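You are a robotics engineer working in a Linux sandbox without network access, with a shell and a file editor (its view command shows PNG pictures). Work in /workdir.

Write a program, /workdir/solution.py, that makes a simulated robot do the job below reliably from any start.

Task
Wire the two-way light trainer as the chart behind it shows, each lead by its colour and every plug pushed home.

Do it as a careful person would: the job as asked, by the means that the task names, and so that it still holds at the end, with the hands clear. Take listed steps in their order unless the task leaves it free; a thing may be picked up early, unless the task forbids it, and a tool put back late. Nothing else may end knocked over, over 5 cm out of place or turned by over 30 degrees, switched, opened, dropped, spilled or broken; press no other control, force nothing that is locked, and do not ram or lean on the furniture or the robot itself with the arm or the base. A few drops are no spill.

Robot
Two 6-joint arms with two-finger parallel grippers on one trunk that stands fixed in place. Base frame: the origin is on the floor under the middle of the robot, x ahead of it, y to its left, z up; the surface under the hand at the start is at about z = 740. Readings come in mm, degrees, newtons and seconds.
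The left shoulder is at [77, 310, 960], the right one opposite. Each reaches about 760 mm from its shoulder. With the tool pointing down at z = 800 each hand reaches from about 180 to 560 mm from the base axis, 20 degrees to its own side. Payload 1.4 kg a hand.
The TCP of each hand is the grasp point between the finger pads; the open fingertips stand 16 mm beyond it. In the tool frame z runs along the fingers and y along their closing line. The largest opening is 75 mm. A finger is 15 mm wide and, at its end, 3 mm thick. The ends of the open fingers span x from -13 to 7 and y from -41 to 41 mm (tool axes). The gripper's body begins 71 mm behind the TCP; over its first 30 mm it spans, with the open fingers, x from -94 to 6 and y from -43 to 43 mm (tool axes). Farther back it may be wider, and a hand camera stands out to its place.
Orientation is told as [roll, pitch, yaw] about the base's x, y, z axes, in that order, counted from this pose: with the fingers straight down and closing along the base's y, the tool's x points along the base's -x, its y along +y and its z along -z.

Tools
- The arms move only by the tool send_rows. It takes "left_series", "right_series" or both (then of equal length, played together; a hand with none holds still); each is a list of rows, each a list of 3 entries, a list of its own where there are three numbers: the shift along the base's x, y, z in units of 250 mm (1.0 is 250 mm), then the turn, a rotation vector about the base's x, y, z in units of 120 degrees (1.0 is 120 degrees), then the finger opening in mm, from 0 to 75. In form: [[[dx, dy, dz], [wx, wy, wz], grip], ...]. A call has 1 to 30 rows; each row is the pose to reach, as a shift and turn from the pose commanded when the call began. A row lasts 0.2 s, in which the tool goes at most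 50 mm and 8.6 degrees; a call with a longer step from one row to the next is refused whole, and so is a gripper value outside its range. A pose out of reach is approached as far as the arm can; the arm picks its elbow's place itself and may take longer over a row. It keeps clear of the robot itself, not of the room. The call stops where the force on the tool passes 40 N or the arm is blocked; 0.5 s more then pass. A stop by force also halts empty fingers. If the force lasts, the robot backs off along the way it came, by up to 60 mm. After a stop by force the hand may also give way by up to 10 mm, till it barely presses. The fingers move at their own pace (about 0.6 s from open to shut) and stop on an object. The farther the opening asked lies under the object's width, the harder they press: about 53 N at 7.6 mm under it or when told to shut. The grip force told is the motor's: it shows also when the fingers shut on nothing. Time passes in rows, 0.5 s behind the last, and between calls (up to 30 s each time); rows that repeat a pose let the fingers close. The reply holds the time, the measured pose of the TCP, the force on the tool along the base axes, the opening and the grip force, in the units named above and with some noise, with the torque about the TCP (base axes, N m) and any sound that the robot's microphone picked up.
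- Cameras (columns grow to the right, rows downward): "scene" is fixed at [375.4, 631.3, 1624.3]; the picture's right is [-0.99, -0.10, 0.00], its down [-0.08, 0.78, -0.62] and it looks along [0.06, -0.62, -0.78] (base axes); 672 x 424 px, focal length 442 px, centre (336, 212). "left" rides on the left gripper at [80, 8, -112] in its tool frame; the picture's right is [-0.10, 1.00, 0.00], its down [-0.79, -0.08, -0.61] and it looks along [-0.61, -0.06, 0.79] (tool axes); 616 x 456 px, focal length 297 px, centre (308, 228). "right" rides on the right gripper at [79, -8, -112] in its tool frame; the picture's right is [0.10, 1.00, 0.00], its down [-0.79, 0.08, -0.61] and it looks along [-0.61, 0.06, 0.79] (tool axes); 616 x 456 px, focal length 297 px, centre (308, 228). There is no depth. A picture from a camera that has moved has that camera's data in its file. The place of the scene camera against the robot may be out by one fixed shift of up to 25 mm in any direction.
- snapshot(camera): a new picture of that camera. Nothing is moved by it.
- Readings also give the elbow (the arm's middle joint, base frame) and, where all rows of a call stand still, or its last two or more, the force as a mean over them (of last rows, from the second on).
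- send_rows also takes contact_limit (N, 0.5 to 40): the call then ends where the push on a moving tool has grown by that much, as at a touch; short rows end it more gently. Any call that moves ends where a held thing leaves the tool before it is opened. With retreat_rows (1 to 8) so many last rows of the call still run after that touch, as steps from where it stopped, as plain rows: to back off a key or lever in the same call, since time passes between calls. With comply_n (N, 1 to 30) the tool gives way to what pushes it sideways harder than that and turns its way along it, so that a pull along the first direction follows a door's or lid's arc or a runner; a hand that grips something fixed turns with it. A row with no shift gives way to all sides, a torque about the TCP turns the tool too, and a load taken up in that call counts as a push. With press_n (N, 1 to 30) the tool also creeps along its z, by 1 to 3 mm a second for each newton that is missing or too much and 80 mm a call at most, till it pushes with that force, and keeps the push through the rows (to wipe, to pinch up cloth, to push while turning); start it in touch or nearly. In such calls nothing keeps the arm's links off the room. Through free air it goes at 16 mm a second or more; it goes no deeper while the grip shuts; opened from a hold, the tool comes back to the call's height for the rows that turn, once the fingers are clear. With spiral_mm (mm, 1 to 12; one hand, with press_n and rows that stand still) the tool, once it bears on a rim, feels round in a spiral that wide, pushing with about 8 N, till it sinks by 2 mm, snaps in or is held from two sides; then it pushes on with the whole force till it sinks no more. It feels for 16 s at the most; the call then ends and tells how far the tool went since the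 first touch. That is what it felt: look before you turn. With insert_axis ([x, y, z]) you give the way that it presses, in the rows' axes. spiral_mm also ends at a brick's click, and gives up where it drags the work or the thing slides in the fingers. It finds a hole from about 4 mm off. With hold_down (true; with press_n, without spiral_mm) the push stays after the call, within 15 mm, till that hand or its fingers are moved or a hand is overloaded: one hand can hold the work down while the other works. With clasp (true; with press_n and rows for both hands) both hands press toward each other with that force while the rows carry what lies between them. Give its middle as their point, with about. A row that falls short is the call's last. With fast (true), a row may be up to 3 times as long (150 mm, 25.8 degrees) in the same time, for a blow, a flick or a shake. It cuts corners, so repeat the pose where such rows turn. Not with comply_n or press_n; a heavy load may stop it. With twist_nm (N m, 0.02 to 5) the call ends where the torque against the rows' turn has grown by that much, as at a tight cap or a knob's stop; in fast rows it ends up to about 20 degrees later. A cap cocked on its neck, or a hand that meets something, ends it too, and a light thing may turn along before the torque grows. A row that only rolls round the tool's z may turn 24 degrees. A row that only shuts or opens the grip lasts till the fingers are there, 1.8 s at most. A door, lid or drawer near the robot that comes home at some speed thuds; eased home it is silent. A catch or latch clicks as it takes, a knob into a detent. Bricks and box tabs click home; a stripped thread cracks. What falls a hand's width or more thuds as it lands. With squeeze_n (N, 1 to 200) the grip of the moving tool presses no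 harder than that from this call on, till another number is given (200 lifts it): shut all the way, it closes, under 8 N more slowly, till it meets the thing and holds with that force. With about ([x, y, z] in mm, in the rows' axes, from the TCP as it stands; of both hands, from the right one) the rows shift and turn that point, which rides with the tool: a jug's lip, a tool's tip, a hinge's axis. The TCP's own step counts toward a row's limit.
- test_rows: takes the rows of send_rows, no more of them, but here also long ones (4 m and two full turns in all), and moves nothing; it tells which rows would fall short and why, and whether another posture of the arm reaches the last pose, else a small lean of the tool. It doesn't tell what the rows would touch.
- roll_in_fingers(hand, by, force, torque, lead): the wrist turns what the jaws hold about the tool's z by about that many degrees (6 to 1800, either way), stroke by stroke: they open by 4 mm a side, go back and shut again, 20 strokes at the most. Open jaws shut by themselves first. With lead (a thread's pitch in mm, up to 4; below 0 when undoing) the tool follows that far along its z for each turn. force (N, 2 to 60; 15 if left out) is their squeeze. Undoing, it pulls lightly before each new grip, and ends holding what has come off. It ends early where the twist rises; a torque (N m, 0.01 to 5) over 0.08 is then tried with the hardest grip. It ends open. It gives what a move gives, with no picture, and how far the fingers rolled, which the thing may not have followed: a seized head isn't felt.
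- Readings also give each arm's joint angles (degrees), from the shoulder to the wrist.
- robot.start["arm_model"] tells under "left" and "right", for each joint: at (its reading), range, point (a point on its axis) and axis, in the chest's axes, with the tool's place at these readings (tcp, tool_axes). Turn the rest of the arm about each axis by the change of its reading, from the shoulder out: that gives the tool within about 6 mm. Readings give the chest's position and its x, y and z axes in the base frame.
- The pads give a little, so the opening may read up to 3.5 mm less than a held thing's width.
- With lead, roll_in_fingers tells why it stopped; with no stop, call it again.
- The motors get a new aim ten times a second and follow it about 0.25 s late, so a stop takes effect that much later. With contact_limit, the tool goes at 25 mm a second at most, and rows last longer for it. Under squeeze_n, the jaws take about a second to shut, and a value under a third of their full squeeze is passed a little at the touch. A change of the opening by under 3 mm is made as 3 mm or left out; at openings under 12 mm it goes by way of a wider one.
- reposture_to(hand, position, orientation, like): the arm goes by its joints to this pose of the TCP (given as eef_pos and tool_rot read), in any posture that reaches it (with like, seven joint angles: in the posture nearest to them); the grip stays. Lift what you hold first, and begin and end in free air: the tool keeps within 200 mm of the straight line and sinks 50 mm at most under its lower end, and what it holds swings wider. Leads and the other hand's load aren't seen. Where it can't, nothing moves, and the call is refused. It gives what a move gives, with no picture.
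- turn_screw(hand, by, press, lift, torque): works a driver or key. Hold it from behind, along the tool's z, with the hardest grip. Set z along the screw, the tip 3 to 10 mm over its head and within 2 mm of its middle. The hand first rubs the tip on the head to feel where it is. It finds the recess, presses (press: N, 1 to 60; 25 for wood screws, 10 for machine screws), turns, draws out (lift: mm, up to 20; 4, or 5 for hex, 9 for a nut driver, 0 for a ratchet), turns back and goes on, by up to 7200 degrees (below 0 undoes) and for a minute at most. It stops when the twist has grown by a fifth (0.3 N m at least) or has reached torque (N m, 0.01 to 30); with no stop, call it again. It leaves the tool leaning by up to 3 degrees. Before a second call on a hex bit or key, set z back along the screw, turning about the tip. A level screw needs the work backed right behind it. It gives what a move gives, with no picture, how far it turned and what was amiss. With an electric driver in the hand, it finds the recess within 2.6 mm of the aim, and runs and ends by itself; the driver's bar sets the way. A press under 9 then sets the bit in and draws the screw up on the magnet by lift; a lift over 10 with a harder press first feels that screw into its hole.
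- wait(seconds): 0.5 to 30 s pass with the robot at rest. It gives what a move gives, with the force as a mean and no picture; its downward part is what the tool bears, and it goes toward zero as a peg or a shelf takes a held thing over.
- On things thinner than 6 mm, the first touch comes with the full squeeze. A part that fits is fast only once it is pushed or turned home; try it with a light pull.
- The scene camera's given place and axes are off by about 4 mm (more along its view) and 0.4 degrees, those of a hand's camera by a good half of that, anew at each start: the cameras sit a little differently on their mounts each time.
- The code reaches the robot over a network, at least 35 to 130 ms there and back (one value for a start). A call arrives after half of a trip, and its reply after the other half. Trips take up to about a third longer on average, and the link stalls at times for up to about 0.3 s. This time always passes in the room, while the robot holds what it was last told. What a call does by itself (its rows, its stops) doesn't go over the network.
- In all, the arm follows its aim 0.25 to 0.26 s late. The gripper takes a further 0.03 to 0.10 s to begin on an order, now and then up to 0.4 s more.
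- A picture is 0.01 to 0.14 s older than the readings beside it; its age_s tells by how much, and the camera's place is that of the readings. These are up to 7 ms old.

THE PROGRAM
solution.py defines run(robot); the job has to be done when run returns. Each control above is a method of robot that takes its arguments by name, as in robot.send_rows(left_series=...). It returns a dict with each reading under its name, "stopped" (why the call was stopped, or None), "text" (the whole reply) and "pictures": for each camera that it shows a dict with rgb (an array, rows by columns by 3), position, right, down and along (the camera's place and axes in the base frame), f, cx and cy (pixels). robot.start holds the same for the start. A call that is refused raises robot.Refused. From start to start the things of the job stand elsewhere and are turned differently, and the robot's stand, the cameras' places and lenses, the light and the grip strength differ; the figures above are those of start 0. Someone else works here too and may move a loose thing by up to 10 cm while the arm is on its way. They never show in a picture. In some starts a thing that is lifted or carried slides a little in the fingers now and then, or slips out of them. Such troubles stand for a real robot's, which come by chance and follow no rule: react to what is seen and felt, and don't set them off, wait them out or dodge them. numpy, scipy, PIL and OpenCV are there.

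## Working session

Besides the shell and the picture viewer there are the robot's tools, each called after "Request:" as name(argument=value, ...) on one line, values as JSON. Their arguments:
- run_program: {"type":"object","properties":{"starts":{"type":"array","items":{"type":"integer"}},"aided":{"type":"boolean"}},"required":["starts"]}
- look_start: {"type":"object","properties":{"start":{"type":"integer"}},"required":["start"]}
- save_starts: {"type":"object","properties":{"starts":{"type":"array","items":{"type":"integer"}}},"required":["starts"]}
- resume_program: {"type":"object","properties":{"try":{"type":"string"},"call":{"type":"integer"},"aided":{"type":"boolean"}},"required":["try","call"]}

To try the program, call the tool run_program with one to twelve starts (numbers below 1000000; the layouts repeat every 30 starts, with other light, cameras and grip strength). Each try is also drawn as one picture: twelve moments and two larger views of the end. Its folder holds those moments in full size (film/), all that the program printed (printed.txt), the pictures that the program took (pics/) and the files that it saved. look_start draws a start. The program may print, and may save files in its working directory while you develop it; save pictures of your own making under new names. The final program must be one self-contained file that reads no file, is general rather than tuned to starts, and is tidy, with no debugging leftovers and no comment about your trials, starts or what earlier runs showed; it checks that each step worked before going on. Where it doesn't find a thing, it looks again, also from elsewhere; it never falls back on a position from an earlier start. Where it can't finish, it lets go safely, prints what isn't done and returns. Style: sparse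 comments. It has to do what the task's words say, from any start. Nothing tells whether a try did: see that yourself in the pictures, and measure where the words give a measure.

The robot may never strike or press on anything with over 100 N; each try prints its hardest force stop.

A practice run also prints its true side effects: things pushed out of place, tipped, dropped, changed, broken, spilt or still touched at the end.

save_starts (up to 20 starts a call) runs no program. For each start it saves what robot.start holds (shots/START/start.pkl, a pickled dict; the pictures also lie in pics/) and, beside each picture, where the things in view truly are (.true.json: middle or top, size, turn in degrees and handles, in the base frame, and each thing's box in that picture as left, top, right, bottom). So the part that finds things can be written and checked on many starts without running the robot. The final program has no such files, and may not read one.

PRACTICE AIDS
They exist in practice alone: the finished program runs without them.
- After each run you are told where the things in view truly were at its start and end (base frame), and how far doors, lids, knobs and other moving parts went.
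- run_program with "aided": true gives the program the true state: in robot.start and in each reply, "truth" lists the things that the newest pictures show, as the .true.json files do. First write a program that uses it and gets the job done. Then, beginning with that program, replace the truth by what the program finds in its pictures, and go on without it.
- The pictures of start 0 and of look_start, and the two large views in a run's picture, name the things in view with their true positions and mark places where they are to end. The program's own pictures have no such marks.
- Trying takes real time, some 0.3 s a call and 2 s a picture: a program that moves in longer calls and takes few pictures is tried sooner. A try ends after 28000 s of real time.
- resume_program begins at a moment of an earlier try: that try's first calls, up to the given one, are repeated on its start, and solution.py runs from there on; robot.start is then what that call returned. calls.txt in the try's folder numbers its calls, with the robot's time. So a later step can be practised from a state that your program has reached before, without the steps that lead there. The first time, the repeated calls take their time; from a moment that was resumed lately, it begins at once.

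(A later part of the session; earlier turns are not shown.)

```bash
cd /workdir/dev && cat p5_move.py p6_plan.py
```

```text
# A dying swing, which lets the joints settle in the middle of their friction.
DITHER = np.outer((1.5, -1.3, 1.1, -0.9, 0.7, -0.5, 0.3, 0.0), STICTION * [1, 1.35, -1, 1, 1, 1])
STRAIN = np.array([2.5, 3.2, 3.2, 5.5, 5.5, 6.0])


def glide(arm, start, goal, step=44.0, straight=True):
    """Tool poses from one joint vector to another, turning as the joints would."""
    a, b, count = arm.fk(start), arm.fk(goal), 1
    while True:
        poses = []
        for s in np.linspace(0, 1, count + 1):
            pose, line = arm.fk(start + (goal - start) * s), a.p + (b.p - a.p) * s
            poses.append(Pose(line if straight else np.r_[pose.p[:2], line[2]], pose.R))
        worst = max(max(norm(u.p - v.p) / step, norm(rotvec(u.R @ v.R.T)) / 7.8) for u, v in zip(poses, poses[1:]))
        if worst <= 1:
            return poses[1:]
        count = max(count + 1, int(count * worst))


def route(arm, goals, **manner):
    return [pose for start, goal in zip(goals, goals[1:]) for pose in glide(arm, start, goal, **manner)]


def shaken(goals):
    return [goal + 0.6 * (-1) ** i * DITHER[0] for i, goal in enumerate(goals)]


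def evenly(goals):
    """Joint goals along the same way, smoothed so that a dangling plug does not start to swing."""
    way = np.r_[0, np.cumsum(norm(np.diff(goals, axis=0)) + 1e-6)]
    steps = np.linspace(0, way[-1], int(np.clip(way[-1] / 2.5, 8, 25)))
    path = np.array([np.interp(steps, way, angles) for angles in np.transpose(goals)]).T
    return uniform_filter1d(np.pad(path, ((3, 3), (0, 0)), 'edge'), 6, axis=0, mode='nearest')[1:]


class Rig:
    """Moves the arms and takes pictures."""

    def __init__(self, robot):
        self.robot = robot
        self.arms = [Arm(robot.start, side) for side in SIDES]
        self.snapped = False
        self.reply = robot.start  #DBG

    def play(self, arm, path):
        """Plays a list of tool poses; returns why it stopped, or None."""
        while path:
            turns = [rotvec(pose.R @ arm.aim.R.T) for pose in path[:30]]
            turns = list(itertools.takewhile(lambda turn: norm(turn) < 150, turns))
            rows = [[((pose.p - arm.aim.p) / 250).tolist(), (turn / 120).tolist(), float(arm.grip)]
                    for pose, turn in zip(path, turns)]
            reply = self.robot.send_rows(**{arm.side + '_series': rows})
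            self.reply = reply  #DBG
            arm.read(reply)
            self.snapped |= 'snap' in str(reply.get('heard'))
            arm.aim = arm.fk(arm.q) if reply['stopped'] else path[len(rows) - 1]
            arm.cmd, path = arm.joints_of(arm.aim, arm.q), path[len(rows):]
            LOG.append(('move', dict(side=arm.side, q=arm.q, cmd=arm.cmd, text=reply['text'] if reply['stopped'] or reply.get('heard') else '', clock=reply['clock'], F=arm.force, opening=arm.opening, n=len(rows), by=[f.name for f in traceback.extract_stack()[-4:-1]])))  #DBG
            if reply['stopped'] or reply.get('heard'): dbg('  !!', reply['clock'], str(reply['stopped'])[:90], reply.get('heard'))  #DBG
            if reply['stopped']:
                return reply['stopped']
            if reply['clock'] > LIMIT: raise TimeoutError  #DBG
        return None

    def drive(self, arm, goals, then=(), **manner):
        """Goes through joint goals, which may lie beyond what the hand touches, and then through offsets."""
        return self.play(arm, route(arm, [arm.cmd, *goals], **manner) + route(arm, [goals[-1], *(goals[-1] + d for d in then)]))

    def held_back(self, arm, force):
        return (norm(arm.force) > force and (np.abs(arm.cmd - arm.q) > STRAIN).any()
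                or norm(arm.aim.p - arm.fk(arm.q).p) > 32)

    def move(self, arm, *goals, settle=False, **manner):
        """A move in free air. What the joints then lag by, beyond their friction, is allowed for from there on."""
        if not goals:
            return
        stopped = self.drive(arm, goals, DITHER if settle else (), **manner)
        if stopped:
            raise Setback(stopped)
        lag = arm.cmd - arm.q
        if np.abs(lag).max() > 3: dbg('  !! lag', lag, 'q', arm.q, 'F', arm.force)  #DBG
        if self.held_back(arm, 6):
            self.drive(arm, [arm.q])
            raise Setback('the hand is held back')
        arm.cmd = arm.q + np.clip(lag * (0.25 if settle else 1), -1.5 * STICTION, 1.5 * STICTION)
        arm.aim = arm.fk(arm.cmd)

    def line_up(self, arm, tool, point, axis, within):
        """Settles on a pose till a point of the tool is that near to its place, seen along an axis."""
        for i in range(4):
            self.move(arm, arm.solve(tool), settle=True, step=20)
            if norm(np.cross(arm.tool()(point) - tool(point), axis)) < within:
                break
        dbg('    lined', i + 1, arm.tool()(point) - tool(point))  #DBG

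    def tow(self, arm, *goals):
        """Moves what is held in short stages, and backs off if a lead holds it back."""
        path = route(arm, [arm.cmd, *goals], step=29)
        while path:
            back, count = arm.cmd, 2 + sum(norm(pose.p - arm.aim.p) < 62 for pose in path[2:5])
            stopped, path = self.play(arm, path[:count]), path[count:]
            self.check_held(arm)
            if stopped or self.held_back(arm, 4):
                dbg('  !! caught', arm.cmd - arm.q, 'F', arm.force)  #DBG
                self.drive(arm, [back])
                raise Setback('a lead is caught')

    def holding(self, arm):
        return arm.grip == 0 and arm.opening > arm.load

    def check_held(self, arm):
        if not self.holding(arm):
            raise Setback('the fingers are empty')

    def set_grip(self, arm, opening):
        arm.grip = opening
        self.play(arm, [arm.aim])

    def look(self, arm):
        reply = self.robot.snapshot(camera=arm.side)
        view = View(arm, reply['pictures'][arm.side])
        view.truth = reply.get('truth')  #DBG
        self.n = getattr(self, 'n', 0) + 1; view.n = self.n  #DBG
        view.entry = dict(n=self.n, side=arm.side, picture={**reply['pictures'][arm.side], 'rgb': None}, truth=view.truth, opening=arm.opening, errors=arm.errors.copy(), shift=arm.mount_shift.copy(), q=view.q, place=self.calibration.place.copy(), seated=dict(self.seated), clock=self.reply['clock'], by=[f.name for f in traceback.extract_stack() if f.name not in ('scan', 'look')][-1])  #DBG
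        LOG.append(('snap', view.entry))  #DBG
        return view


OPEN, SHUT, PINCH = 26.0, 11.2, 18.0
STANDOFF = 14.0
FLEX = 0.4
RELAY = 25.0
FOLD = 17.0
LANE = -115.0
# A short lead hangs this far below the hand that holds one of its plugs.
HANG = 368.0
ALOFT = TABLE + HANG + 70
CAMERA_SOLID = corners((60, 100), (-30, 30), (-92, -135))
MOTOR_SOLID = corners((5, -90), (-55, 55), (-100, -200))
# Room that is better left alone: the chart behind the trainer and the bench to its sides.
SOFT_SOLIDS = [corners((200, 450), (-330, 330), (-40, 300)), corners((-190, 450), (540, 900), (-40, 30)),
               corners((-190, 450), (-900, -560), (-40, 30))]

Plan = collections.namedtuple('Plan', 'cost risk arm target tool turn tilt roll skew direct', defaults=[None] * 8)
Tug = collections.namedtuple('Tug', 'cost arm target tool goal spot roll skew', defaults=[None] * 5 + [0, 0])


def hand_points(opening):
    return np.unique([a + (b - a) * s for solid in gripper_solids(opening) + [CAMERA_SOLID, MOTOR_SOLID]
                      for a, b in itertools.combinations(solid, 2) if norm(a - b) > 10
                      for s in (0, 0.25, 0.5, 0.75, 1)], axis=0)


def clearance(tools, points, solids):
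    points = tools(points).astype(np.float32)
    low, high, least = points.min(1), points.max(1), np.full(len(points), 99.0)
    for solid in solids:
        a, b = np.float32(solid.min(0)), np.float32(solid.max(0))
        close = ((low < b + 15) & (high > a - 15)).all(1)
        gap = np.maximum(a - points[close], points[close] - b)
        least[close] = np.minimum(least[close], (norm(np.maximum(gap, 0)) + np.minimum(gap.max(-1), 0)).min(-1))
    return least


def grasp_poses(turn, tilt, roll, along, opening):
    """Tool poses in the frame of a lying plug, with the fingertips on the table."""
    R = hand_rotation(0, tilt, roll)
    z = -HALF - (R @ fingertips(opening).T)[..., 2, :].min(-1)
    hand = Pose(np.stack([-(R @ [2, 0, 16])[..., 0], -z * R[..., 2, 1] / R[..., 1, 1], z], -1), R)
    return Pose(np.multiply.outer(along, [1, 0, 0]), rot_z(turn)) @ hand


def at_socket(socket, depth, R=np.eye(3), offset=(0, 0)):
    """A plug's pose in the trainer frame, with the tip of its pin at that depth."""
    return Pose([depth, SOCKET_Y[socket] + offset[0], offset[1]], R) @ Pose([-PIN, 0, 0])


def cord_root(socket):
    return np.array([-50.0, SOCKET_Y[socket], 0])


def spots_at(points, yaw):
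    """Poses of lying plugs in the trainer frame."""
    return lying(points[..., 0], points[..., 1], yaw, -SOCKET_HEIGHT)


def aloft(arm, points, height=ALOFT):
    """Tool poses, high up, from which a held lead hangs over these points."""
    way = (points - arm.base) * [1, 1, 0]
    yaw = heading(way)
    return Pose(points * [1, 1, 0] + 22 * direction(yaw) + [0, 0, height],
                hand_rotation(yaw, np.interp(norm(way), (280, 600), (47, 77))))


class Planner:
    """Chooses arms, grasps and places to lay a plug down. Costs are on one scale; 30 is a doubtful step."""

    def __init__(self, calibration, seated):
        self.calibration, self.seated = calibration, seated
        self.arms, self.table, self.failures = calibration.arms, TableMap(), []
        self.turn, self.skew, self.roll, self.tilt, self.along = np.array(list(itertools.product(
            (0, 180), (0, 10, -10, 20, -20, 30, -30), (0, 8, -8, 16, -16), (25, 16, 34, 6), (-3, -7))), float).T
        self.grasps = grasp_poses(self.turn + self.skew, self.tilt, self.roll, self.along, OPEN)
        self.holds = grasp_poses(0, self.tilt[:8], 0, self.along[:8], SHUT)
        self.style = (0.2 * np.abs(self.tilt - 25) + 0.2 * np.abs(self.roll) + self.roll ** 2 / 50 + self.turn / 40
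                      + 0.1 * np.abs(self.skew) + self.skew ** 2 / 100 - 0.3 * (self.along + 3))
        self.open_hand, self.shut_hand = hand_points(OPEN), hand_points(SHUT)

    @property
    def trainer(self):
        return self.calibration.trainer

    def solids(self):
        return TRAINER_SOLIDS + [corners((-44, 0), SOCKET_Y[s] + np.array([-7, 7]), (-7, 7)) for s in self.seated]

    def table_cost(self, arm, tools):
        """The cost of putting the open hand at each of these poses; infinite where it cannot go."""
        leeway = np.minimum(arm.leeway(tools), arm.leeway(tools.moved([0, 0, 25])))
        cost, reached = np.full(len(leeway), np.inf), leeway > 1
        if reached.any():
            local = self.trainer.inv() @ tools[reached]
            cords = [corners((-80, -44), SOCKET_Y[s] + np.array([-15, 15]), (-30, 4)) for s in self.seated]
            hard = clearance(local, self.open_hand, self.solids())
            soft = clearance(local, self.open_hand, SOFT_SOLIDS + cords)
            cost[reached] = np.where(hard < 3, np.inf, 5 * ramp(leeway[reached], 10, 0) + 12 * ramp(hard, 14, 3)
                                     + 15 * ramp(soft, 5, -30))
        return cost

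    def socket_cost(self, arm, holds, socket):
        """For each way of holding a plug, the cost of pushing it home and the best roll about its pin."""
        rolls, costs = np.array([0, 12, -12]), []
        for roll in rolls:
            home, before = [at_socket(socket, depth, about(0, roll)) @ holds for depth in (HOME, -STANDOFF)]
            leeway = np.minimum(arm.leeway(self.trainer @ home, FOLD + 4), arm.leeway(self.trainer @ before, FOLD - 7) + 7)
            room = clearance(home, self.shut_hand, TRAINER_SOLIDS)
            costs.append(np.where((leeway < 10) | (room < 0), np.inf,
                                  abs(roll) / 4 + 8 * ramp(leeway, 25, 10) + 10 * ramp(room, 4, 0)))
        return np.min(costs, 0), rolls[np.argmin(costs, 0)]

    def past_failures(self, point, skew=0, roll=0):
        return sum(8 + 12 * ramp(np.abs(skew - failed.skew) + np.abs(roll - failed.roll), 25, 0)
                   for failed in self.failures if norm(failed.target.p - point) < 15)

    def pick(self, plug, socket):
        """The best way to pick a plug up: straight for its socket, or else to lay it down better."""
        tools, best = plug @ self.grasps, Plan(np.inf, np.inf)
        style = self.style + self.past_failures(plug.p, self.skew, self.roll)
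        for arm in self.arms:
            onward = np.minimum(np.resize(self.socket_cost(arm, self.holds, socket)[0], len(style)) + self.turn, RELAY)
            cost = style + onward + 1e4 * (arm.leeway(tools) < 1)
            for batch in np.array_split(np.argsort(cost), 20):
                if cost[batch[0]] > min(best.cost, 1e3):
                    break
                total = cost[batch] + self.table_cost(arm, tools[batch])
                if total.min() < best.cost:
                    i = batch[total.argmin()]
                    best = Plan(total.min(), total.min() - onward[i], arm, plug, tools[i], self.turn[i], self.tilt[i],
                                self.roll[i], self.skew[i], onward[i] < RELAY)
        return best

    def best_spots(self, spots, cost, colour, socket, doubt=0.0):
        """Which of these places suit a plug that is to be taken on to a socket; returns them with their costs."""
        footprint = spots(corners(np.linspace(-20 - doubt, 26 + doubt, 18), np.linspace(-18 - doubt, 18 + doubt, 16), (0,)))
        bare = np.minimum(self.table.at('wood', footprint) + self.table.at(colour, footprint), 1).mean(1)
        cost, tools = cost + 80 * (1 - bare), self.trainer @ spots @ self.grasps[0]
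        takers = [(arm, min(self.socket_cost(arm, self.holds[:1], socket)[0][0], RELAY)) for arm in self.arms]
        best = np.argsort(cost + np.min([extra + 45 * (arm.leeway(tools) < 1) for arm, extra in takers], 0))[:200]
        return best, cost[best] + np.min([extra + np.minimum(self.table_cost(arm, tools[best]), 45)
                                          for arm, extra in takers], 0)

    def resting_place(self, arm, hold, colour, socket, anchor, nearby):
        """Where to lay a held plug so that some arm can take it from there to its socket."""
        grid = corners(np.arange(-140, -50, 12), np.arange(-378, 379, 18), np.arange(-120, 121, 20))
        spots = spots_at(grid, grid[:, 2])
        cord, tools = spots([[-55, 0, 0]])[:, 0], self.trainer @ spots @ hold
        cost = (0.02 * np.abs(grid[:, 2]) + 0.01 * np.abs(grid[:, 1] - SOCKET_Y[socket]) + 10 * ramp(cord[:, 0], -165, -200)
                + 1e3 * (arm.leeway(tools) < 1))
        if anchor is not None:
            cost += np.maximum(0, norm(cord - cord_root(anchor)) + 130 - CORD_LENGTH[colour]) / 2
        if nearby:
            cost += 0.15 * np.abs(norm((tools.p - arm.tool().p)[:, :2]) - 45)
        best, cost = self.best_spots(spots, cost, colour, socket)
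        cost += self.table_cost(arm, tools[best])
        if cost.min() > 500:
            raise Setback('there is no place to lay the plug down')
        dbg('  rest', cost.min(), grid[best[cost.argmin()]])  #DBG
        return self.trainer @ spots[best[cost.argmin()]]

    def landing(self, arm, colour, y, socket):
        """Where to let the dangling twin come down while the held plug is brought to y; returns the cost too."""
        grid = corners(np.arange(-146, -60, 8), np.r_[-230:-109:10, 110:231:10], (0,))
        spots = spots_at(grid + [0, y, 0], heading(grid - [LANE, 0, 0]))
        cost = (20 * (grid[:, 1] * (SOCKET_Y[socket] - y) < 0) + 0.06 * (230 - np.abs(grid[:, 1]))
                + 10 * ramp(grid[:, 0], -120, -150)
                + 1e3 * (arm.leeway(aloft(arm, (self.trainer @ spots @ Pose([PIN, 0, 0])).p)) < 2))
        best, cost = self.best_spots(spots, cost, colour, socket, 12)
        return cost.min(), self.trainer @ spots[best[cost.argmin()]]

    def traces(self, colour, anchor, plug):
        """The cord of a free plug on the map: points from the plug's end on, and the length of cord up to each."""
        if plug is not None:
            path = self.table.trace(colour, plug([-TAIL, 0, 0]), plug.yaw + 180, 270)
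            yield path, 5.0 * np.arange(len(path))
        if anchor is not None:
            path = self.table.trace(colour, cord_root(anchor), 180, CORD_LENGTH[colour])
            yield path[::-1], CORD_LENGTH[colour] - 10 - 5.0 * np.arange(len(path))[::-1]

    def pinches(self, colour, anchor, path, lengths):
        """The clearest points of a traced cord, each with the best way to pinch it."""
        cords, lengths = spots_at(path[2:-2], heading(path[:-4] - path[4:]))[::3], lengths[2:-2:3]
        core, flanks = [cords(corners(np.arange(-12, 13, 2), ys, (0,))) for ys in ((0,), (-13, -10, -7, 7, 10, 13))]
        raised = (anchor is not None) & (CORD_LENGTH[colour] - lengths < 105)
        costs = (30 * (1 - self.table.at(colour, core).mean(1)) + 90 * (1 - self.table.at('wood', flanks).mean(1))
                 + lengths / 20 + 1e3 * (raised | (lengths < 20)) + [self.past_failures(p) for p in self.trainer(cords.p)])
        turn, skew, tilt = corners((0, 180), (0, 25, -25), (8, 22)).T
        grasps = grasp_poses(turn + skew, tilt, 0, 0 * turn, PINCH)
        for i in np.argsort(costs)[:8]:
            tools = self.trainer @ cords[i] @ grasps
            for arm in self.arms:
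                cost = costs[i] + self.table_cost(arm, tools) + np.abs(skew) / 5
                if cost.min() < 100:
                    yield Tug(cost.min(), arm, self.trainer @ cords[i], tools[cost.argmin()]), lengths[i]

    def drag(self, pinch, length, end, colour, socket, anchor):
        """Adds to a pinch the goal that leaves the trailing plug, now at end, in the best place."""
        start = self.trainer.inv()(pinch.target.p)
        turn, far, _ = corners(np.arange(0, 360, 12), np.arange(30, 331, 20), (0,)).T
        shifts = far[:, None] * direction(turn)
        goals = start + shifts
        pull = (goals - end) * [1, 1, 0]
        moved = norm(pull) - length - TAIL
        line = end + np.linspace(0.1, 1, 16)[:, None, None] * pull
        barred = (((line[..., 0] > -4) & (line[..., 0] < 106) & (np.abs(line[..., 1]) < 275)).any(0) | (moved < 35)
                  | (goals[:, 0] < TABLE_EDGE + 12) | (goals[:, 0] > 160) | (np.abs(goals[:, 1]) > 490))
        if anchor is not None:
            barred |= norm(goals - cord_root(anchor)) > CORD_LENGTH[colour] - length - 30
        tools = Pose(pinch.tool.p + shifts @ self.trainer.R.T + [0, 0, 10], np.tile(pinch.tool.R, (len(far), 1, 1)))
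        cost = (0.12 * np.abs(wrap(heading(pull) - heading(start - end))) + far / 50
                + 1e3 * (barred | (pinch.arm.leeway(tools) < 1)))
        spots = spots_at(end + moved[:, None] * direction(heading(pull)), heading(-pull))
        best, cost = self.best_spots(spots, cost, colour, socket, 6)
        halfway = tools[best].moved((pinch.tool.p - tools[best].p) / 2 + [0, 0, 20])
        cost += (self.table_cost(pinch.arm, tools[best]) + self.table_cost(pinch.arm, halfway)) / 3
        i = best[cost.argmin()]
        return pinch._replace(cost=pinch.cost + cost.min(), goal=tools[i], spot=self.trainer @ spots[i])

    def tug(self, colour, socket, anchor, plug):
        """The best way to draw a plug into the open by its cord."""
        best, plug = Tug(500), plug and self.trainer.inv() @ plug
        for path, lengths in self.traces(colour, anchor, plug):
            if len(path) > 6:
                end = plug.p if plug else np.r_[path[0], 0] + (lengths[0] + TAIL) * direction(heading(path[0] - path[4]))
                for pinch, length in sorted(self.pinches(colour, anchor, path, lengths), key=lambda p: p[0].cost):
                    if pinch.cost < best.cost:
                        best = min(best, self.drag(pinch, length, end, colour, socket, anchor), key=lambda t: t.cost)
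        return best


class Approach:
    """A held plug in front of its socket."""

    def __init__(self, arm, frame, hold, socket, roll):
        self.arm, self.frame, self.hold, self.socket, self.roll = arm, frame, hold, socket, roll

    @property
    def pin(self):
        return self.hold.inv()([PIN, 0, 0])

    def tool(self, depth, offset=(0, 0)):
        return self.frame @ at_socket(self.socket, depth, about(0, self.roll), offset) @ self.hold

    def aim(self, depth, force=0.0, offset=(0, 0), torque=(0, 0)):
        """Joint goal that pushes with a force; it bears down a little, as the tip rises under load."""
        q = self.arm.solve(self.tool(depth, offset))
        return q + self.arm.give(q, self.frame.R @ [force, 0, -0.15 * force], self.pin, self.frame.R @ [0, *torque])

    def push(self, force, torque=(0, 0)):
        return self.aim(HOME + FLEX * force, force, torque=torque)

    def tip(self):
        return (self.frame.inv() @ self.arm.tool())(self.pin) - [0, SOCKET_Y[self.socket], 0]

    def most_force(self):
        """The hardest push that the wrist bears in this posture."""
        return min(30, 26 / np.abs(self.aim(HOME, 1) - self.aim(HOME)).max())
```

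```bash
cd /workdir/dev && sed -n 1,330p p7_job.py
```

```text
CARRY, TRANSIT = TABLE + 120, TABLE + 155
SEATED_SOLIDS = (PLUG_BODY, PLUG_TAIL)
WIGGLE = 0.3 * np.array([(0, 0), (1, 0), (1, 0), (-1, 0), (-1, 0), (0, 1), (0, 1), (0, -1), (0, -1), (0, 0)])
PECKS = (((0, 0), (0, 0), (0, -2.5), (0, 2.5)), ((0, 0), (0, 0), (-2.5, 0), (2.5, 0), (0, -5), (0, 5)))
ZONES = np.array([(100, 370, 0), (-85, 330, 0), (-85, 110, 0), (-85, -110, 0), (-85, -330, 0), (100, -370, 0)])

Choice = collections.namedtuple('Choice', 'rank doubt plug plan socket')


def is_short(colour):
    return CORD_LENGTH[colour] < HANG


def round_the_corner(x, y):
    """Stops, in the trainer frame, on the way from a point out into the lane before the panel."""
    if x > -50 and abs(y) > 250:
        side = np.sign(y) * max(abs(y), 335)
        return [(x, side), (LANE + 20, side)]
    return [(LANE + 20, y)] if x > -70 else []


class Job(Rig):
    def __init__(self, robot):
        super().__init__(robot)
        self.panel, self.calibration = Panel(), Calibration(self.arms)
        self.seated, self.loose, self.far_socket = {}, {}, {}
        self.known = {colour: [] for colour in CHART}
        self.planner, self.busy = Planner(self.calibration, self.seated), None

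    @property
    def trainer(self):
        return self.calibration.trainer

    def local(self, pose):
        return self.trainer.inv()(pose.p)

    def seated_solids(self):
        return [at_socket(socket, HOME)(solid) for socket in self.seated for solid in SEATED_SOLIDS]

    def rise(self, arm, height):
        tool = arm.tool()
        if tool.p[2] > height - 20:
            return []
        return [arm.solve(pose) for pose in [tool.moved([0, 0, 25])] if arm.leeway(pose, FOLD) > 0] + [arm.over(tool, height)]

    def park(self, arm):
        azimuth = 35 * arm.sign
        place = arm.base + rot_z(azimuth) @ [230, 0, 90]
        if norm(arm.tool().p - place) > 40:
            self.move(arm, *self.rise(arm, TRANSIT), arm.near(place, azimuth, 0), straight=False)

    def travel(self, arm, goal, settle=False):
        """Brings an empty hand over the top of things to a joint goal."""
        if self.busy is not arm:
            self.park(self.arms[1 - self.arms.index(arm)])
            self.busy = arm
        tool, goals = arm.tool(goal), []
        if norm((tool.p - arm.tool().p)[:2]) > 30 or np.abs(goal - arm.q)[5] > 25:
            goals = self.rise(arm, TRANSIT)
            if tool.p[2] < TRANSIT - 20:
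                goals.append(arm.over(tool, TRANSIT))
        self.move(arm, *goals, goal, settle=settle, straight=False)

    def sight(self, view, held=()):
        """Matches the panel; returns the trainer's pose as it stands to this arm just now."""
        guess = view.camera.seen_from(self.trainer)
        guesses, reach = [guess], (14, 14)
        if self.calibration.count(view.arm) < 2:
            guesses, reach = [guess.at(Pose(guess.pose.p + [dx, 0, 0], rot([0, pitch, yaw]) @ guess.pose.R))
                              for dx in (-25, 0, 25) for pitch in (-2, 2) for yaw in (-5, 0, 5)], (90, 40)
        camera, matched, share, covariance = self.panel.locate(view, guesses, reach, self.seated_solids() + list(held))
        dbg('  sight', view.n, view.arm.side, matched, int(100 * share), camera.pose(Calibration.AHEAD) - guess.pose(Calibration.AHEAD), rotvec(camera.pose.R @ guess.pose.R.T))  #DBG
        view.entry['sight'] = (camera.pose.p, camera.pose.R, matched, share)  #DBG
        if matched < 30 or share < 0.65:
            return None
        self.calibration.add_sighting(view, camera.pose, covariance)
        return view.camera.pose @ camera.pose.inv()

    def trainer_guesses(self):
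        def suggested(pictures):
            found = [f for p in pictures for f in yellow_labels(np.asarray(p[0]), p[1])]
            return [pose for _, pose in sorted(found, key=lambda f: f[0])]

        pictures = self.robot.start['pictures']
        for names in (['scene'], SIDES):
            yield from suggested([(pictures[n]['rgb'], stated_camera(pictures[n])) for n in names])
        for arm in self.arms:
            for azimuth in (-40, 0, 40):
                self.travel(arm, arm.near(arm.base + rot_z(azimuth) @ [300, 0, 110], azimuth, 15))
                view = self.look(arm)
                yield from suggested([(view.rgb, view.camera)])

    def calibrate(self, arm):
        middle = np.clip(self.trainer.inv()(arm.base)[1] - 230 * arm.sign, -170, 170)
        views = [View(arm, self.robot.start['pictures'][arm.side])]
        for x, y, z, yaw, tilt, roll in ((-140, 20, 100, -10, 12, 0), (-150, -80, 75, 10, 25, 10), (-120, 110, 110, -45, 15, -10),
                                         (-140, -30, 130, -5, 0, -12), (-100, -40, 60, 0, 25, 0), (-150, 60, 80, 25, 20, 0)):
            p = self.trainer([x, middle + y * arm.sign, z])
            self.travel(arm, arm.near(p, self.trainer.yaw + yaw * arm.sign, tilt, roll * arm.sign))
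            views.append(self.look(arm))
            shift = fingertip_shift(arm, views)
            if shift is not None and not self.calibration.count(arm):
                arm.mount_shift = shift
            dbg('  shift', shift)  #DBG
            self.sight(views[-1])
            if self.calibration.count(arm) >= 5 or len(views) > 3 and not self.calibration.count(arm):
                break
        dbg('calibrated', arm.side, self.calibration.place, arm.errors)  #DBG
        return self.calibration.count(arm) >= 2

    def survey(self):
        for guess in self.trainer_guesses():
            self.calibration.place, self.calibration.records = np.r_[guess.p, guess.yaw], []
            lane = self.trainer([[LANE, y, 0] for y in range(-270, 271, 30)])
            self.planner.arms = [arm for arm in self.arms if norm(lane - arm.base).min() < 580 and self.calibrate(arm)]
            if self.planner.arms:
                for zone in self.zones():
                    self.inspect(zone, CHART)
                return
        raise Setback('the trainer was not found')

    def zones(self, anchor=None):
        start = self.busy.tool().p if anchor is None else self.trainer(cord_root(anchor))
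        return sorted(self.trainer(ZONES), key=lambda zone: norm(zone - start))

    def scan(self, arm):
        view = self.look(arm)
        self.view = view  #DBG
        hidden = [self.trainer(solid) for solid in TRAINER_SOLIDS + self.seated_solids()]
        return TableScan(view.rgb, view.camera, view.free, hidden)

    def plugs_in(self, scan, colour, centre, radius):  #DBG
        found, view = scan.plugs(colour, centre, radius), self.view  #DBG
        show = lambda p: str(np.r_[self.local(p)[:2], wrap(p.yaw - self.trainer.yaw)].round().astype(int).tolist()).replace(' ', '')  #DBG
        true = [lying(*(np.array(t['centre']) - 8 * rot_z(t['yaw'] + 90)[:, 0])[:2], t['yaw'] + 90) for t in view.truth or [] if t['name'] == colour + ' plug' and t['centre'][2] < 770]  #DBG
        dbg('  scan', view.n, colour, *[f'{p.score:.2f}/{p.dirt:.2f}@{show(p.pose)}' for p in found], *(['true'] if true else []), *map(show, true))  #DBG
        view.entry.setdefault('scans', []).append((colour, centre, radius, [(p.score, p.pose.p, p.pose.yaw) for p in found]))  #DBG
        return found  #DBG

    def inspect(self, point, colours=()):
        """Looks down on a part of the table, and brings the map and the known plugs up to date."""
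        point, yaw = np.r_[point[:2], TABLE + HALF], self.trainer.yaw
        arm = min(self.planner.arms, key=lambda a: norm(point - a.base) - 120 * (a is self.busy))
        arm.grip = 50
        self.travel(arm, arm.near(np.r_[point[:2], TRANSIT] - 15 * direction(yaw), yaw, 0))
        scan, new = self.scan(arm), []
        self.planner.table.update(scan, self.trainer)
        for colour in colours:
            found = [plug for plug in self.plugs_in(scan, colour, point, 180) if self.local(plug.pose)[0] > TABLE_EDGE - 10]
            self.known[colour] = found + [
                old for old in self.known[colour] if all(norm(old.pose.p - plug.pose.p) > 25 for plug in found)
                and not (np.abs(old.pose.p - point).max() < 160 and scan.sees(old.pose.p[None, None]))]
            new += found
        return new

    def forget(self, colour, pose):
        self.known[colour] = [plug for plug in self.known[colour] if norm(plug.pose.p - pose.p) > 12]

    def openings(self, colour, plug):
        """The sockets that a plug may go to, each with a cost that keeps a long lead free of loops."""
        sockets = [socket for socket in CHART[colour] if socket not in self.seated]
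        if len(sockets) == 1 or is_short(colour):
            return [(socket, 0) for socket in sockets]
        y = self.local(max(self.known[colour], key=lambda other: other.score).pose)[1]
        far = self.far_socket.setdefault(colour, max(sockets, key=lambda socket: abs(SOCKET_Y[socket] - y)))
        x, y, _ = self.trainer.inv()([other.pose.p for other in [plug] + self.known[colour] if other is plug or other.score > 0.5]).T
        way = x + np.abs(y - SOCKET_Y[far])
        return [(far, 30 * (way[0] > way.min()))]

    def choose(self, colour, anchor):
        """The most promising known plug of a colour, with a socket and a plan for it."""
        choices, landings = [], {}
        for plug in self.known[colour]:
            doubt = 60 * ramp(plug.score, 0.6, 0.3) + 70 * max(0, plug.dirt - 0.08)
            for socket, extra in self.openings(colour, plug):
                plan = self.planner.pick(plug.pose, socket)
                if anchor is None and is_short(colour) and plan.arm:
                    if (plan.arm, socket) not in landings:
                        twin = sum(CHART[colour]) - socket
                        landings[plan.arm, socket] = self.planner.landing(plan.arm, colour, SOCKET_Y[socket], twin)[0]
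                    extra = min(landings[plan.arm, socket], 40) / 2
                choices.append(Choice(min(plan.cost, 65) + doubt + extra + 50 * (plug.score < 0.45), doubt, plug, plan, socket))
        return min(choices, key=lambda choice: choice.rank, default=None)

    def find(self, colour, anchor):
        """Looks at the most promising plug, or else further afield, till the choice rests on a new picture."""
        zones, new = self.zones(anchor), []
        for _ in range(14):
            choice = self.choose(colour, anchor)
            if choice and not any(choice.plug is plug for plug in new):
                self.forget(colour, choice.plug.pose)
                new += self.inspect(choice.plug.pose.p, [colour])
            elif zones and (not choice or choice.plug.score < 0.45):
                new += self.inspect(zones.pop(0), [colour])
            else:
                return choice
        return None

    def grasp(self, plan, locate):
        """Shuts the fingers on a thing on the table, after a last look from close by; returns where it lay."""
        arm, target = plan.arm, plan.target
        grasp = target.inv() @ plan.tool
        self.planner.failures.append(plan)
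        self.travel(arm, arm.over(plan.tool, plan.tool.p[2] + 70))
        for _ in range(3):
            self.move(arm, arm.solve((target @ grasp).moved([0, 0, 24])), settle=True, step=25)
            target = locate(self.scan(arm), target)
            if target is None:
                raise Setback('the lead is not where it was')
            if norm((arm.tool().p - (target @ grasp).p)[:2]) < 7:
                break
        self.line_up(arm, (target @ grasp).moved([0, 0, 17]), [2, 0, 16], [0, 0, 1], 2.5)
        gap = self.set_down(arm, target @ grasp)
        dbg('  touch', target.inv()(arm.tool().p) - grasp.p, 'gap', gap, 'F', arm.force)  #DBG
        if gap > 6.5:
            raise Setback('the fingers stand on something')
        if abs(gap) < 3:
            self.calibration.add_touch(arm)
        self.set_grip(arm, 0)
        dbg('  grip', arm.opening)  #DBG
        self.check_held(arm)
        return target

    def set_down(self, arm, tool):
        """Lowers the fingertips gently onto the table; returns how far above it they seem to be."""
        high, low, q = [arm.solve(tool.moved([0, 0, height])) for height in (12, 6, -2)]
        press = q + arm.give(q, np.array([0, 0, -3.0]), [8, 0, 16])
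        if self.drive(arm, shaken([high, *np.linspace(low, press, 5)[:-1]]) + [press], 0.8 * DITHER[2:], step=16):
            raise Setback('the hand met something on its way down')
        return arm.tool()(fingertips(arm.opening))[:, 2].min() - TABLE

    def pick(self, colour, plan):
        """Grips a lying plug; returns the tool's pose in the plug's frame."""
        def locate(scan, near):
            return next((plug.pose for plug in self.plugs_in(scan, colour, near.p, 36)
                         if norm(plug.pose.p - near.p) < 16 and abs(wrap(plug.pose.yaw - near.yaw)) < 20), None)

        arm = plan.arm
        arm.grip, arm.load = OPEN + 0.15 * abs(plan.skew), 9.5
        plug = self.grasp(plan, locate)
        self.forget(colour, plan.target)
        return grasp_poses(plan.turn, plan.tilt, 0, plug.inv()(arm.tool()([2, 0, 16]))[0], SHUT)

    def tug(self, colour, tug):
        """Draws a plug into the open by its cord."""
        arm = tug.arm
        arm.grip, arm.load = PINCH, 1.2
        self.grasp(tug, lambda scan, near: scan.cord(colour, near))
        if arm.opening > 6.5:
            raise Setback('there is more than the cord between the fingers')
        self.known[colour].insert(0, Plug(0.7, tug.spot, 0))
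        self.tow(arm, *[arm.solve(pose) for pose in (arm.tool().moved([0, 0, 20]), tug.goal.moved([0, 0, 12]), tug.goal)])
        self.let_go(arm)

    def lift(self, arm, hold, colour, anchor):
        """Raises a gripped plug a little and checks how it sits in the fingers."""
        tool = arm.tool()
        self.tow(arm, arm.near(tool.p + [0, 0, 45] + 10 * self.slack(tool, anchor), *hand_angles(tool.R)))
        view = self.look(arm)
        view.entry['hold'] = (hold.p, hold.R); view.entry['colour'] = colour  #DBG
        dbg('  lifted', view.n, arm.opening, 'stray', 100 * float(stray_cord(view, colour, hold)))  #DBG
        if arm.opening > 12.8:
            raise Setback('the grip is not clean')
        if abs(hand_angles(hold.R)[0]) > 90:
            return hold
        if stray_cord(view, colour, hold) > 0.07:
            raise Setback('another cord is between the fingers')
        return self.sighted_hold(view, colour, hold)

    def sighted_hold(self, view, colour, hold):
        hold, change, quality = fit_hold(view, colour, hold, np.array([2.5, 0.8, 2.5]))
        dbg('   hold', change, int(100 * quality))  #DBG
        return hold

    def slack(self, tool, anchor):
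        """The way in which a lead with one plug in its socket slackens."""
        if anchor is None:
            return np.zeros(3)
        return direction(heading(self.trainer(cord_root(anchor)) - tool.p))

    def staging(self, goal):
        """The pose in the lane from which a held plug is lowered to a goal."""
        x, y, _ = self.local(goal)
        return Pose(np.r_[self.trainer([min(x, LANE + 20), y, 0])[:2], CARRY], goal.R)

    def carry(self, arm, goal, anchor):
        """Brings the held plug round the trainer's corner and along its front, to above a pose."""
        tool, last = arm.tool(), self.staging(goal)
        here = self.trainer.inv()(tool.p + 20 * self.slack(tool, anchor))[:2]
        stops = [self.trainer([x, y, 0]) for x, y in [here, *round_the_corner(*here)]]
        if norm((last.p - stops[-1])[:2]) > 150:
            stops.append(0.4 * stops[-1] + 0.6 * last.p)
        yaw, tilt, _ = hand_angles(tool.R)
        self.tow(arm, *[arm.near(np.r_[stop[:2], CARRY], yaw, tilt) for stop in stops], arm.over(last, CARRY))

    def between(self, arm, a, b):
        """Joint goals along the straight way from one pose to another."""
        first, turn = hand_angles(a.R), wrap(hand_angles(b.R) - hand_angles(a.R))
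        return [arm.near(a.p + (b.p - a.p) * s, *(first + turn * s)) for s in (1 / 3, 2 / 3, 1)]

    def fly(self, arm, goal, colour, socket):
        """Carries a short lead through the air, and lays its dangling plug in the open on the way down to a goal."""
        cost, spot = self.planner.landing(arm, colour, self.local(goal)[1], socket)
        dbg('  landing', cost, self.local(spot)[:2], wrap(spot.yaw - self.trainer.yaw))  #DBG
        if cost > 500:
            return self.carry(arm, goal, None)
        tool, pin, onward = arm.tool(), spot([PIN, 0, 0]), -spot.R[:, 0]
        start = next((plug.pose([PIN, 0, 0]) for plug in self.known[colour] if norm(plug.pose.p - tool.p) < 130), tool.p)
        self.tow(arm, *self.between(arm, tool, aloft(arm, start)))
        stops = [aloft(arm, self.trainer([x, y, 0])) for x, y in round_the_corner(*self.trainer.inv()(start)[:2])[-1:]]
        across = stops + [aloft(arm, pin - 25 * onward)]
        down = [aloft(arm, pin + ahead * onward, TABLE + HANG - ahead) for ahead in (-25, 25, 80)]
        for poses in (across, down):
            self.film(arm)  #DBG
            self.move(arm, *evenly([arm.cmd] + [arm.over(pose, pose.p[2]) for pose in poses]))
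            self.check_held(arm)
        self.film(arm)  #DBG
        self.known[colour] = [Plug(0.7, spot, 0)]
        self.tow(arm, *self.between(arm, down[-1], self.staging(goal)))

    def film(self, arm):  #DBG
        if FILM:  #DBG
            truth = self.robot.snapshot(camera='scene').get('truth') or []  #DBG
            dbg('   film', self.local(arm.tool()), *[(t['name'][:3], self.trainer.inv()(np.array(t['centre'], float)).round().astype(int).tolist(), round(wrap(t['yaw'] + 90 - self.trainer.yaw))) for t in truth if t['name'] == self.colour + ' plug'])  #DBG

    def bring(self, arm, goal, colour, socket, anchor):
        if anchor is None and is_short(colour):
            self.fly(arm, goal, colour, sum(CHART[colour]) - socket)
```

```bash
cd /workdir/dev && sed -n 330,800p p7_job.py
```

```text
            self.fly(arm, goal, colour, sum(CHART[colour]) - socket)
        else:
            self.carry(arm, goal, anchor)

    def lay_down(self, arm, hold, colour, socket, anchor, nearby=False):
        spot = self.planner.resting_place(arm, hold, colour, socket, anchor, nearby)
        tool = spot @ hold
        if not nearby:
            self.bring(arm, tool, colour, socket, anchor)
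        elif norm((tool.p - arm.tool().p)[:2]) < 100 and self.local(arm.tool())[0] < -50:
            self.tow(arm, arm.over(tool, max(arm.tool().p[2], tool.p[2] + 40)))
        else:
            self.carry(arm, tool, anchor)
        self.tow(arm, arm.solve(tool.moved([0, 0, 24])))
        self.set_down(arm, tool)
        self.known[colour].insert(0, Plug(1.0, arm.tool() @ hold.inv(), 0))
        self.let_go(arm)

    def let_go(self, arm):
        self.set_grip(arm, 25)
        self.move(arm, *self.rise(arm, arm.tool().p[2] + 70), step=20)

    def insert(self, way, colour):
        """Starts the held plug in its socket, trying round about where the pin meets the rim."""
        arm, above = way.arm, way.tool(-30, (0, 35))
        self.tow(arm, arm.over(above, above.p[2], FOLD), way.aim(-STANDOFF - 4))
        for offsets in PECKS:
            self.line_up(arm, way.tool(-STANDOFF), way.pin, way.frame.R[:, 0], 5)
            self.check_held(arm)
            view = self.look(arm)
            view.entry['hold'] = (way.hold.p, way.hold.R); view.entry['socket'] = way.socket; view.entry['colour'] = colour  #DBG
            way.hold = self.sighted_hold(view, colour, way.hold)
            plug = self.trainer.inv() @ arm.tool() @ way.hold.inv()
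            way.frame = self.sight(view, [plug(solid) for solid in SEATED_SOLIDS]) or self.trainer
            dbg('  seen', way.tip(), self.true_plug(view, way.socket))  #DBG
            for i, offset in enumerate(offsets):
                depth = self.peck(way, offset)
                if depth is None:
                    return
                if i == 0:
                    # Where the pin met the rim tells how far along the camera's line of sight the plug sits.
                    way.hold = Pose(np.clip(depth, -6, 6) * np.array([1, 0, -0.55])) @ way.hold
        self.move(arm, way.aim(-STANDOFF - 4), step=20)
        raise Setback('the pin does not find the socket')

    def peck(self, way, offset):
        """Tries the pin once; returns None if it has gone in, or else the depth at which it was stopped."""
        arm, self.snapped = way.arm, False
        self.line_up(arm, way.tool(-8, offset), way.pin, way.frame.R[:, 0], 1.2)
        goals = shaken([way.aim(depth, 0, offset) for depth in range(-6, 9, 2)])
        stopped = self.drive(arm, goals + [way.aim(8, 2.5, offset)])
        met = way.tip()[0]
        dbg('   met', offset, way.tip(), 'F', arm.force @ way.frame.R)  #DBG
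        stopped = stopped or self.drive(arm, [way.aim(met + 6, 8), way.aim(met + 9, 12)], [np.zeros(6)], step=25)
        tried = way.tip()[0]
        dbg('   tried', way.tip(), 'F', arm.force @ way.frame.R)  #DBG
        self.check_held(arm)
        if self.snapped or not stopped and (tried - met > 5.5 or tried > 12):
            return None
        self.look(arm)  #DBG
        self.drive(arm, [way.aim(0), way.aim(-9)], step=20)
        return tried - 3.7

    def press(self, way):
        """Pushes a plug ever harder till it snaps home, then lets go of it."""
        arm = way.arm
        for force in np.minimum((17, 22, 26, 30), way.most_force()):
            stopped = self.drive(arm, [way.push(force, torque) for torque in WIGGLE[:3 if self.snapped else None]], step=25)
            dbg('   push', force, way.tip(), 'F', arm.force @ way.frame.R, self.snapped)  #DBG
            if stopped or self.snapped:
                break
        if self.snapped and not stopped:
            self.drive(arm, [way.push(force + 2)] * 2)
        depth = 2.5 + (HOME if self.snapped else min(way.tip()[0] - FLEX * norm(arm.force), HOME))
        self.drive(arm, [way.aim(depth + 2, min(5, norm(arm.force))), way.aim(depth)], 0.55 * DITHER[1:], step=25)
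        dbg('   eased', way.tip(), 'F', arm.force @ way.frame.R)  #DBG
        depth = way.tip()[0]
        if not self.snapped and depth < 7 and self.holding(arm):
            self.drive(arm, [way.aim(-5), way.aim(-STANDOFF - 4)], step=15)
            raise Setback('the plug has not gone in')
        self.loose.pop(way.socket, None)
        if not self.snapped:
            self.loose[way.socket] = np.clip(depth - 2, 9, HOME)
        self.seated[way.socket] = next(colour for colour in CHART if way.socket in CHART[colour])
        self.let_go(arm)

    def press_again(self, socket):
        """Takes hold of a plug that is not yet home, with the hand leaning further for a harder push."""
        tilts = np.array([46, 38, 30])
        holds = grasp_poses(0, tilts, 0, 0 * tilts - 2, SHUT).moved([0, 0, -1.5])
        options = [(cost - tilts[i], arm, holds[i], roll) for arm in self.planner.arms
                   for i, (cost, roll) in enumerate(zip(*self.planner.socket_cost(arm, holds, socket)))]
        cost, arm, hold, roll = min(options, key=lambda option: option[0])
        if not np.isfinite(cost):
            raise Setback('no arm reaches the socket')
        way, depth = Approach(arm, self.trainer, hold, socket, roll), self.loose[socket]
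        dbg('== again', socket, arm.side, cost, depth, way.most_force(), self.reply['clock'])  #DBG
        arm.grip, arm.load = OPEN, 9.5
        self.travel(arm, way.aim(depth, offset=(0, 26)), settle=True)
        way.frame = self.sight(self.look(arm)) or self.trainer
        self.line_up(arm, way.tool(depth, (0, 18)), [2, 0, 16], [0, 0, 1], 3)
        self.move(arm, way.aim(depth), settle=True, step=12)
        self.set_grip(arm, 0)
        self.look(arm)  #DBG
        if not self.holding(arm):
            del self.seated[socket], self.loose[socket]
            raise Setback('the plug has left its socket')
        self.snapped = False
        self.press(way)

    def true_plug(self, view, socket):  #DBG
        near = [t for t in view.truth or [] if 'plug' in t['name'] and norm(np.array(t['centre']) - view.arm.tool().p) < 35]  #DBG
        return [(np.round(self.trainer.inv()(np.array(t['centre'], float)) - [0, SOCKET_Y[socket], 0], 1).tolist(), round(wrap(t['yaw'] + 90 - self.trainer.yaw)), t['tilt']) for t in near]  #DBG

    def plug_in(self, colour, plan, socket, anchor):
        """Picks a plug up and puts it in its socket, or where it can be taken to there."""
        arm, hold = plan.arm, self.pick(colour, plan)
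        try:
            hold = self.lift(arm, hold, colour, anchor)
            (cost,), (roll,) = self.planner.socket_cost(arm, hold[None], socket)
            if plan.turn or not plan.direct and cost >= RELAY or not np.isfinite(cost):
                return self.lay_down(arm, hold, colour, socket, anchor)
            way = Approach(arm, self.trainer, hold, socket, roll)
            self.bring(arm, way.tool(-STANDOFF), colour, socket, anchor)
            self.insert(way, colour)
            self.press(way)
        except Setback as setback:
            dbg('  setback with plug:', setback)  #DBG
            if self.holding(arm):
                self.lay_down(arm, hold, colour, socket, anchor, nearby=True)
            raise
        self.planner.failures.clear()

    def advance(self, colour):
        """Takes one step towards seating a plug of a lead."""
        anchor = next((socket for socket in CHART[colour] if socket in self.seated), None)
        if anchor is None and self.seated:
            middle = np.mean([SOCKET_Y[socket] for socket in CHART[colour]])
            points = self.trainer([[-90, middle + y, 0] for y in (-150, 150)])
            for point in sorted(points, key=lambda point: norm(point - self.busy.tool().p)):
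                self.inspect(point)
        choice = self.find(colour, anchor)
        plan, doubt = (choice.plan, choice.doubt) if choice else (Plan(np.inf, np.inf), 0)
        if choice and plan.arm: dbg(' plan', colour, choice.socket, plan.arm.side, plan.cost, plan.risk, doubt, self.local(plan.target)[:2], wrap(plan.target.yaw - self.trainer.yaw), 'turn/tilt/roll/skew', plan.turn, plan.tilt, plan.roll, plan.skew, plan.direct)  #DBG
        if plan.risk + doubt > 25 + 12 * sum(isinstance(failed, Tug) for failed in self.planner.failures):
            socket = choice.socket if choice else next(socket for socket in CHART[colour] if socket != anchor)
            tug = self.planner.tug(colour, socket, anchor, choice.plug.pose if choice and choice.plug.score > 0.4 else None)
            dbg(' tug', tug.cost, *([tug.arm.side, self.local(tug.target)[:2], self.local(tug.goal)[:2], self.local(tug.spot)[:2], wrap(tug.spot.yaw - self.trainer.yaw)] if tug.arm else []))  #DBG
            if tug.arm and tug.cost < plan.cost + doubt + 12:
                return self.tug(colour, tug)
        if not plan.arm:
            raise Lost('no plug within reach was found')
        self.plug_in(colour, plan, choice.socket, anchor)

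    def recover(self):
        """Lets go of what is held, from low over the table where that is free, and draws the hand up."""
        arm = self.busy
        tool = arm.tool()
        x, y, _ = self.local(tool)
        if self.holding(arm) and tool.p[2] > TABLE + 35 and (-170 < x < -55 or x > -170 and abs(y) > 310):
            self.drive(arm, [arm.over(tool, TABLE + 28)], step=15)
        if arm.grip < 25:
            self.set_grip(arm, 25)
        self.drive(arm, self.rise(arm, TRANSIT) or [arm.cmd], step=20)

    def attempt(self, step, *arguments):
        """Returns False where trying again at once is of no use."""
        try:
            step(*arguments)
        except Setback as setback:
            dbg('  SETBACK', setback)  #DBG
            self.recover()
            return not isinstance(setback, Lost)
        return True

    def review(self):
        for group in range(4):
            y = SOCKET_Y[3 * group + 1]
            tool = self.trainer @ Pose([-35, y, 88], hand_rotation(0, 22))
            arm = max(self.planner.arms, key=lambda a: min(a.leeway(tool), 15) + (a is self.busy))
            arm.grip = 75
            self.travel(arm, arm.near(tool.p, *hand_angles(tool.R)))
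            view = self.look(arm)
            self.sight(view)

    def urgency(self, colour):
        """Long leads come first, the one that lies further in the way before the other; then the middle ones."""
        if not is_short(colour):
            return min([abs(self.local(plug.pose)[1]) for plug in self.known[colour] if plug.score > 0.5] + [600])
        return 1000 + abs(sum(SOCKET_Y[socket] for socket in CHART[colour]))

    def missing(self):
        return [socket for socket in range(12) if socket not in self.seated or socket in self.loose]

    def wire(self):
        self.survey()
        for _ in range(3):
            for colour in sorted(CHART, key=self.urgency):
                self.planner.failures.clear()
                for _ in range(9):
                    if all(socket in self.seated for socket in CHART[colour]):
                        break
                    if ONLY and colour not in ONLY: break  #DBG
                    self.colour = colour; dbg('==', colour, self.reply['clock'], sorted(self.seated))  #DBG
                    if not self.attempt(self.advance, colour):
                        break
                    for socket in set(self.loose) & set(CHART[colour]):
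                        self.attempt(self.press_again, socket)
            self.attempt(self.review)
            if not self.missing() or ONLY:
                return


def run(robot):
    job = Job(robot)
    try:
        job.attempt(job.wire)
        for arm in job.arms:
            job.attempt(job.park, arm)
    except Exception:  #DBG
        print(traceback.format_exc().splitlines()[-1]); dbg(traceback.format_exc()[-(20 if job.reply['clock'] > LIMIT else 1500):])  #DBG
    pickle.dump((LOG, {**robot.start, 'pictures': {k: {**p, 'rgb': None} for k, p in robot.start['pictures'].items()}}), open('log.pkl', 'wb'))  #DBG
    import resource; dbg('END', job.reply['clock'], job.missing(), 'MB', resource.getrusage(0).ru_maxrss // 1024, 'cpu', time.process_time())  #DBG
    missing = [f'{colour} to socket {socket + 1}' for colour in CHART for socket in CHART[colour] if socket in job.missing()]
    print('Not done: ' + ', '.join(missing) if missing else 'All plugs are home.')
```

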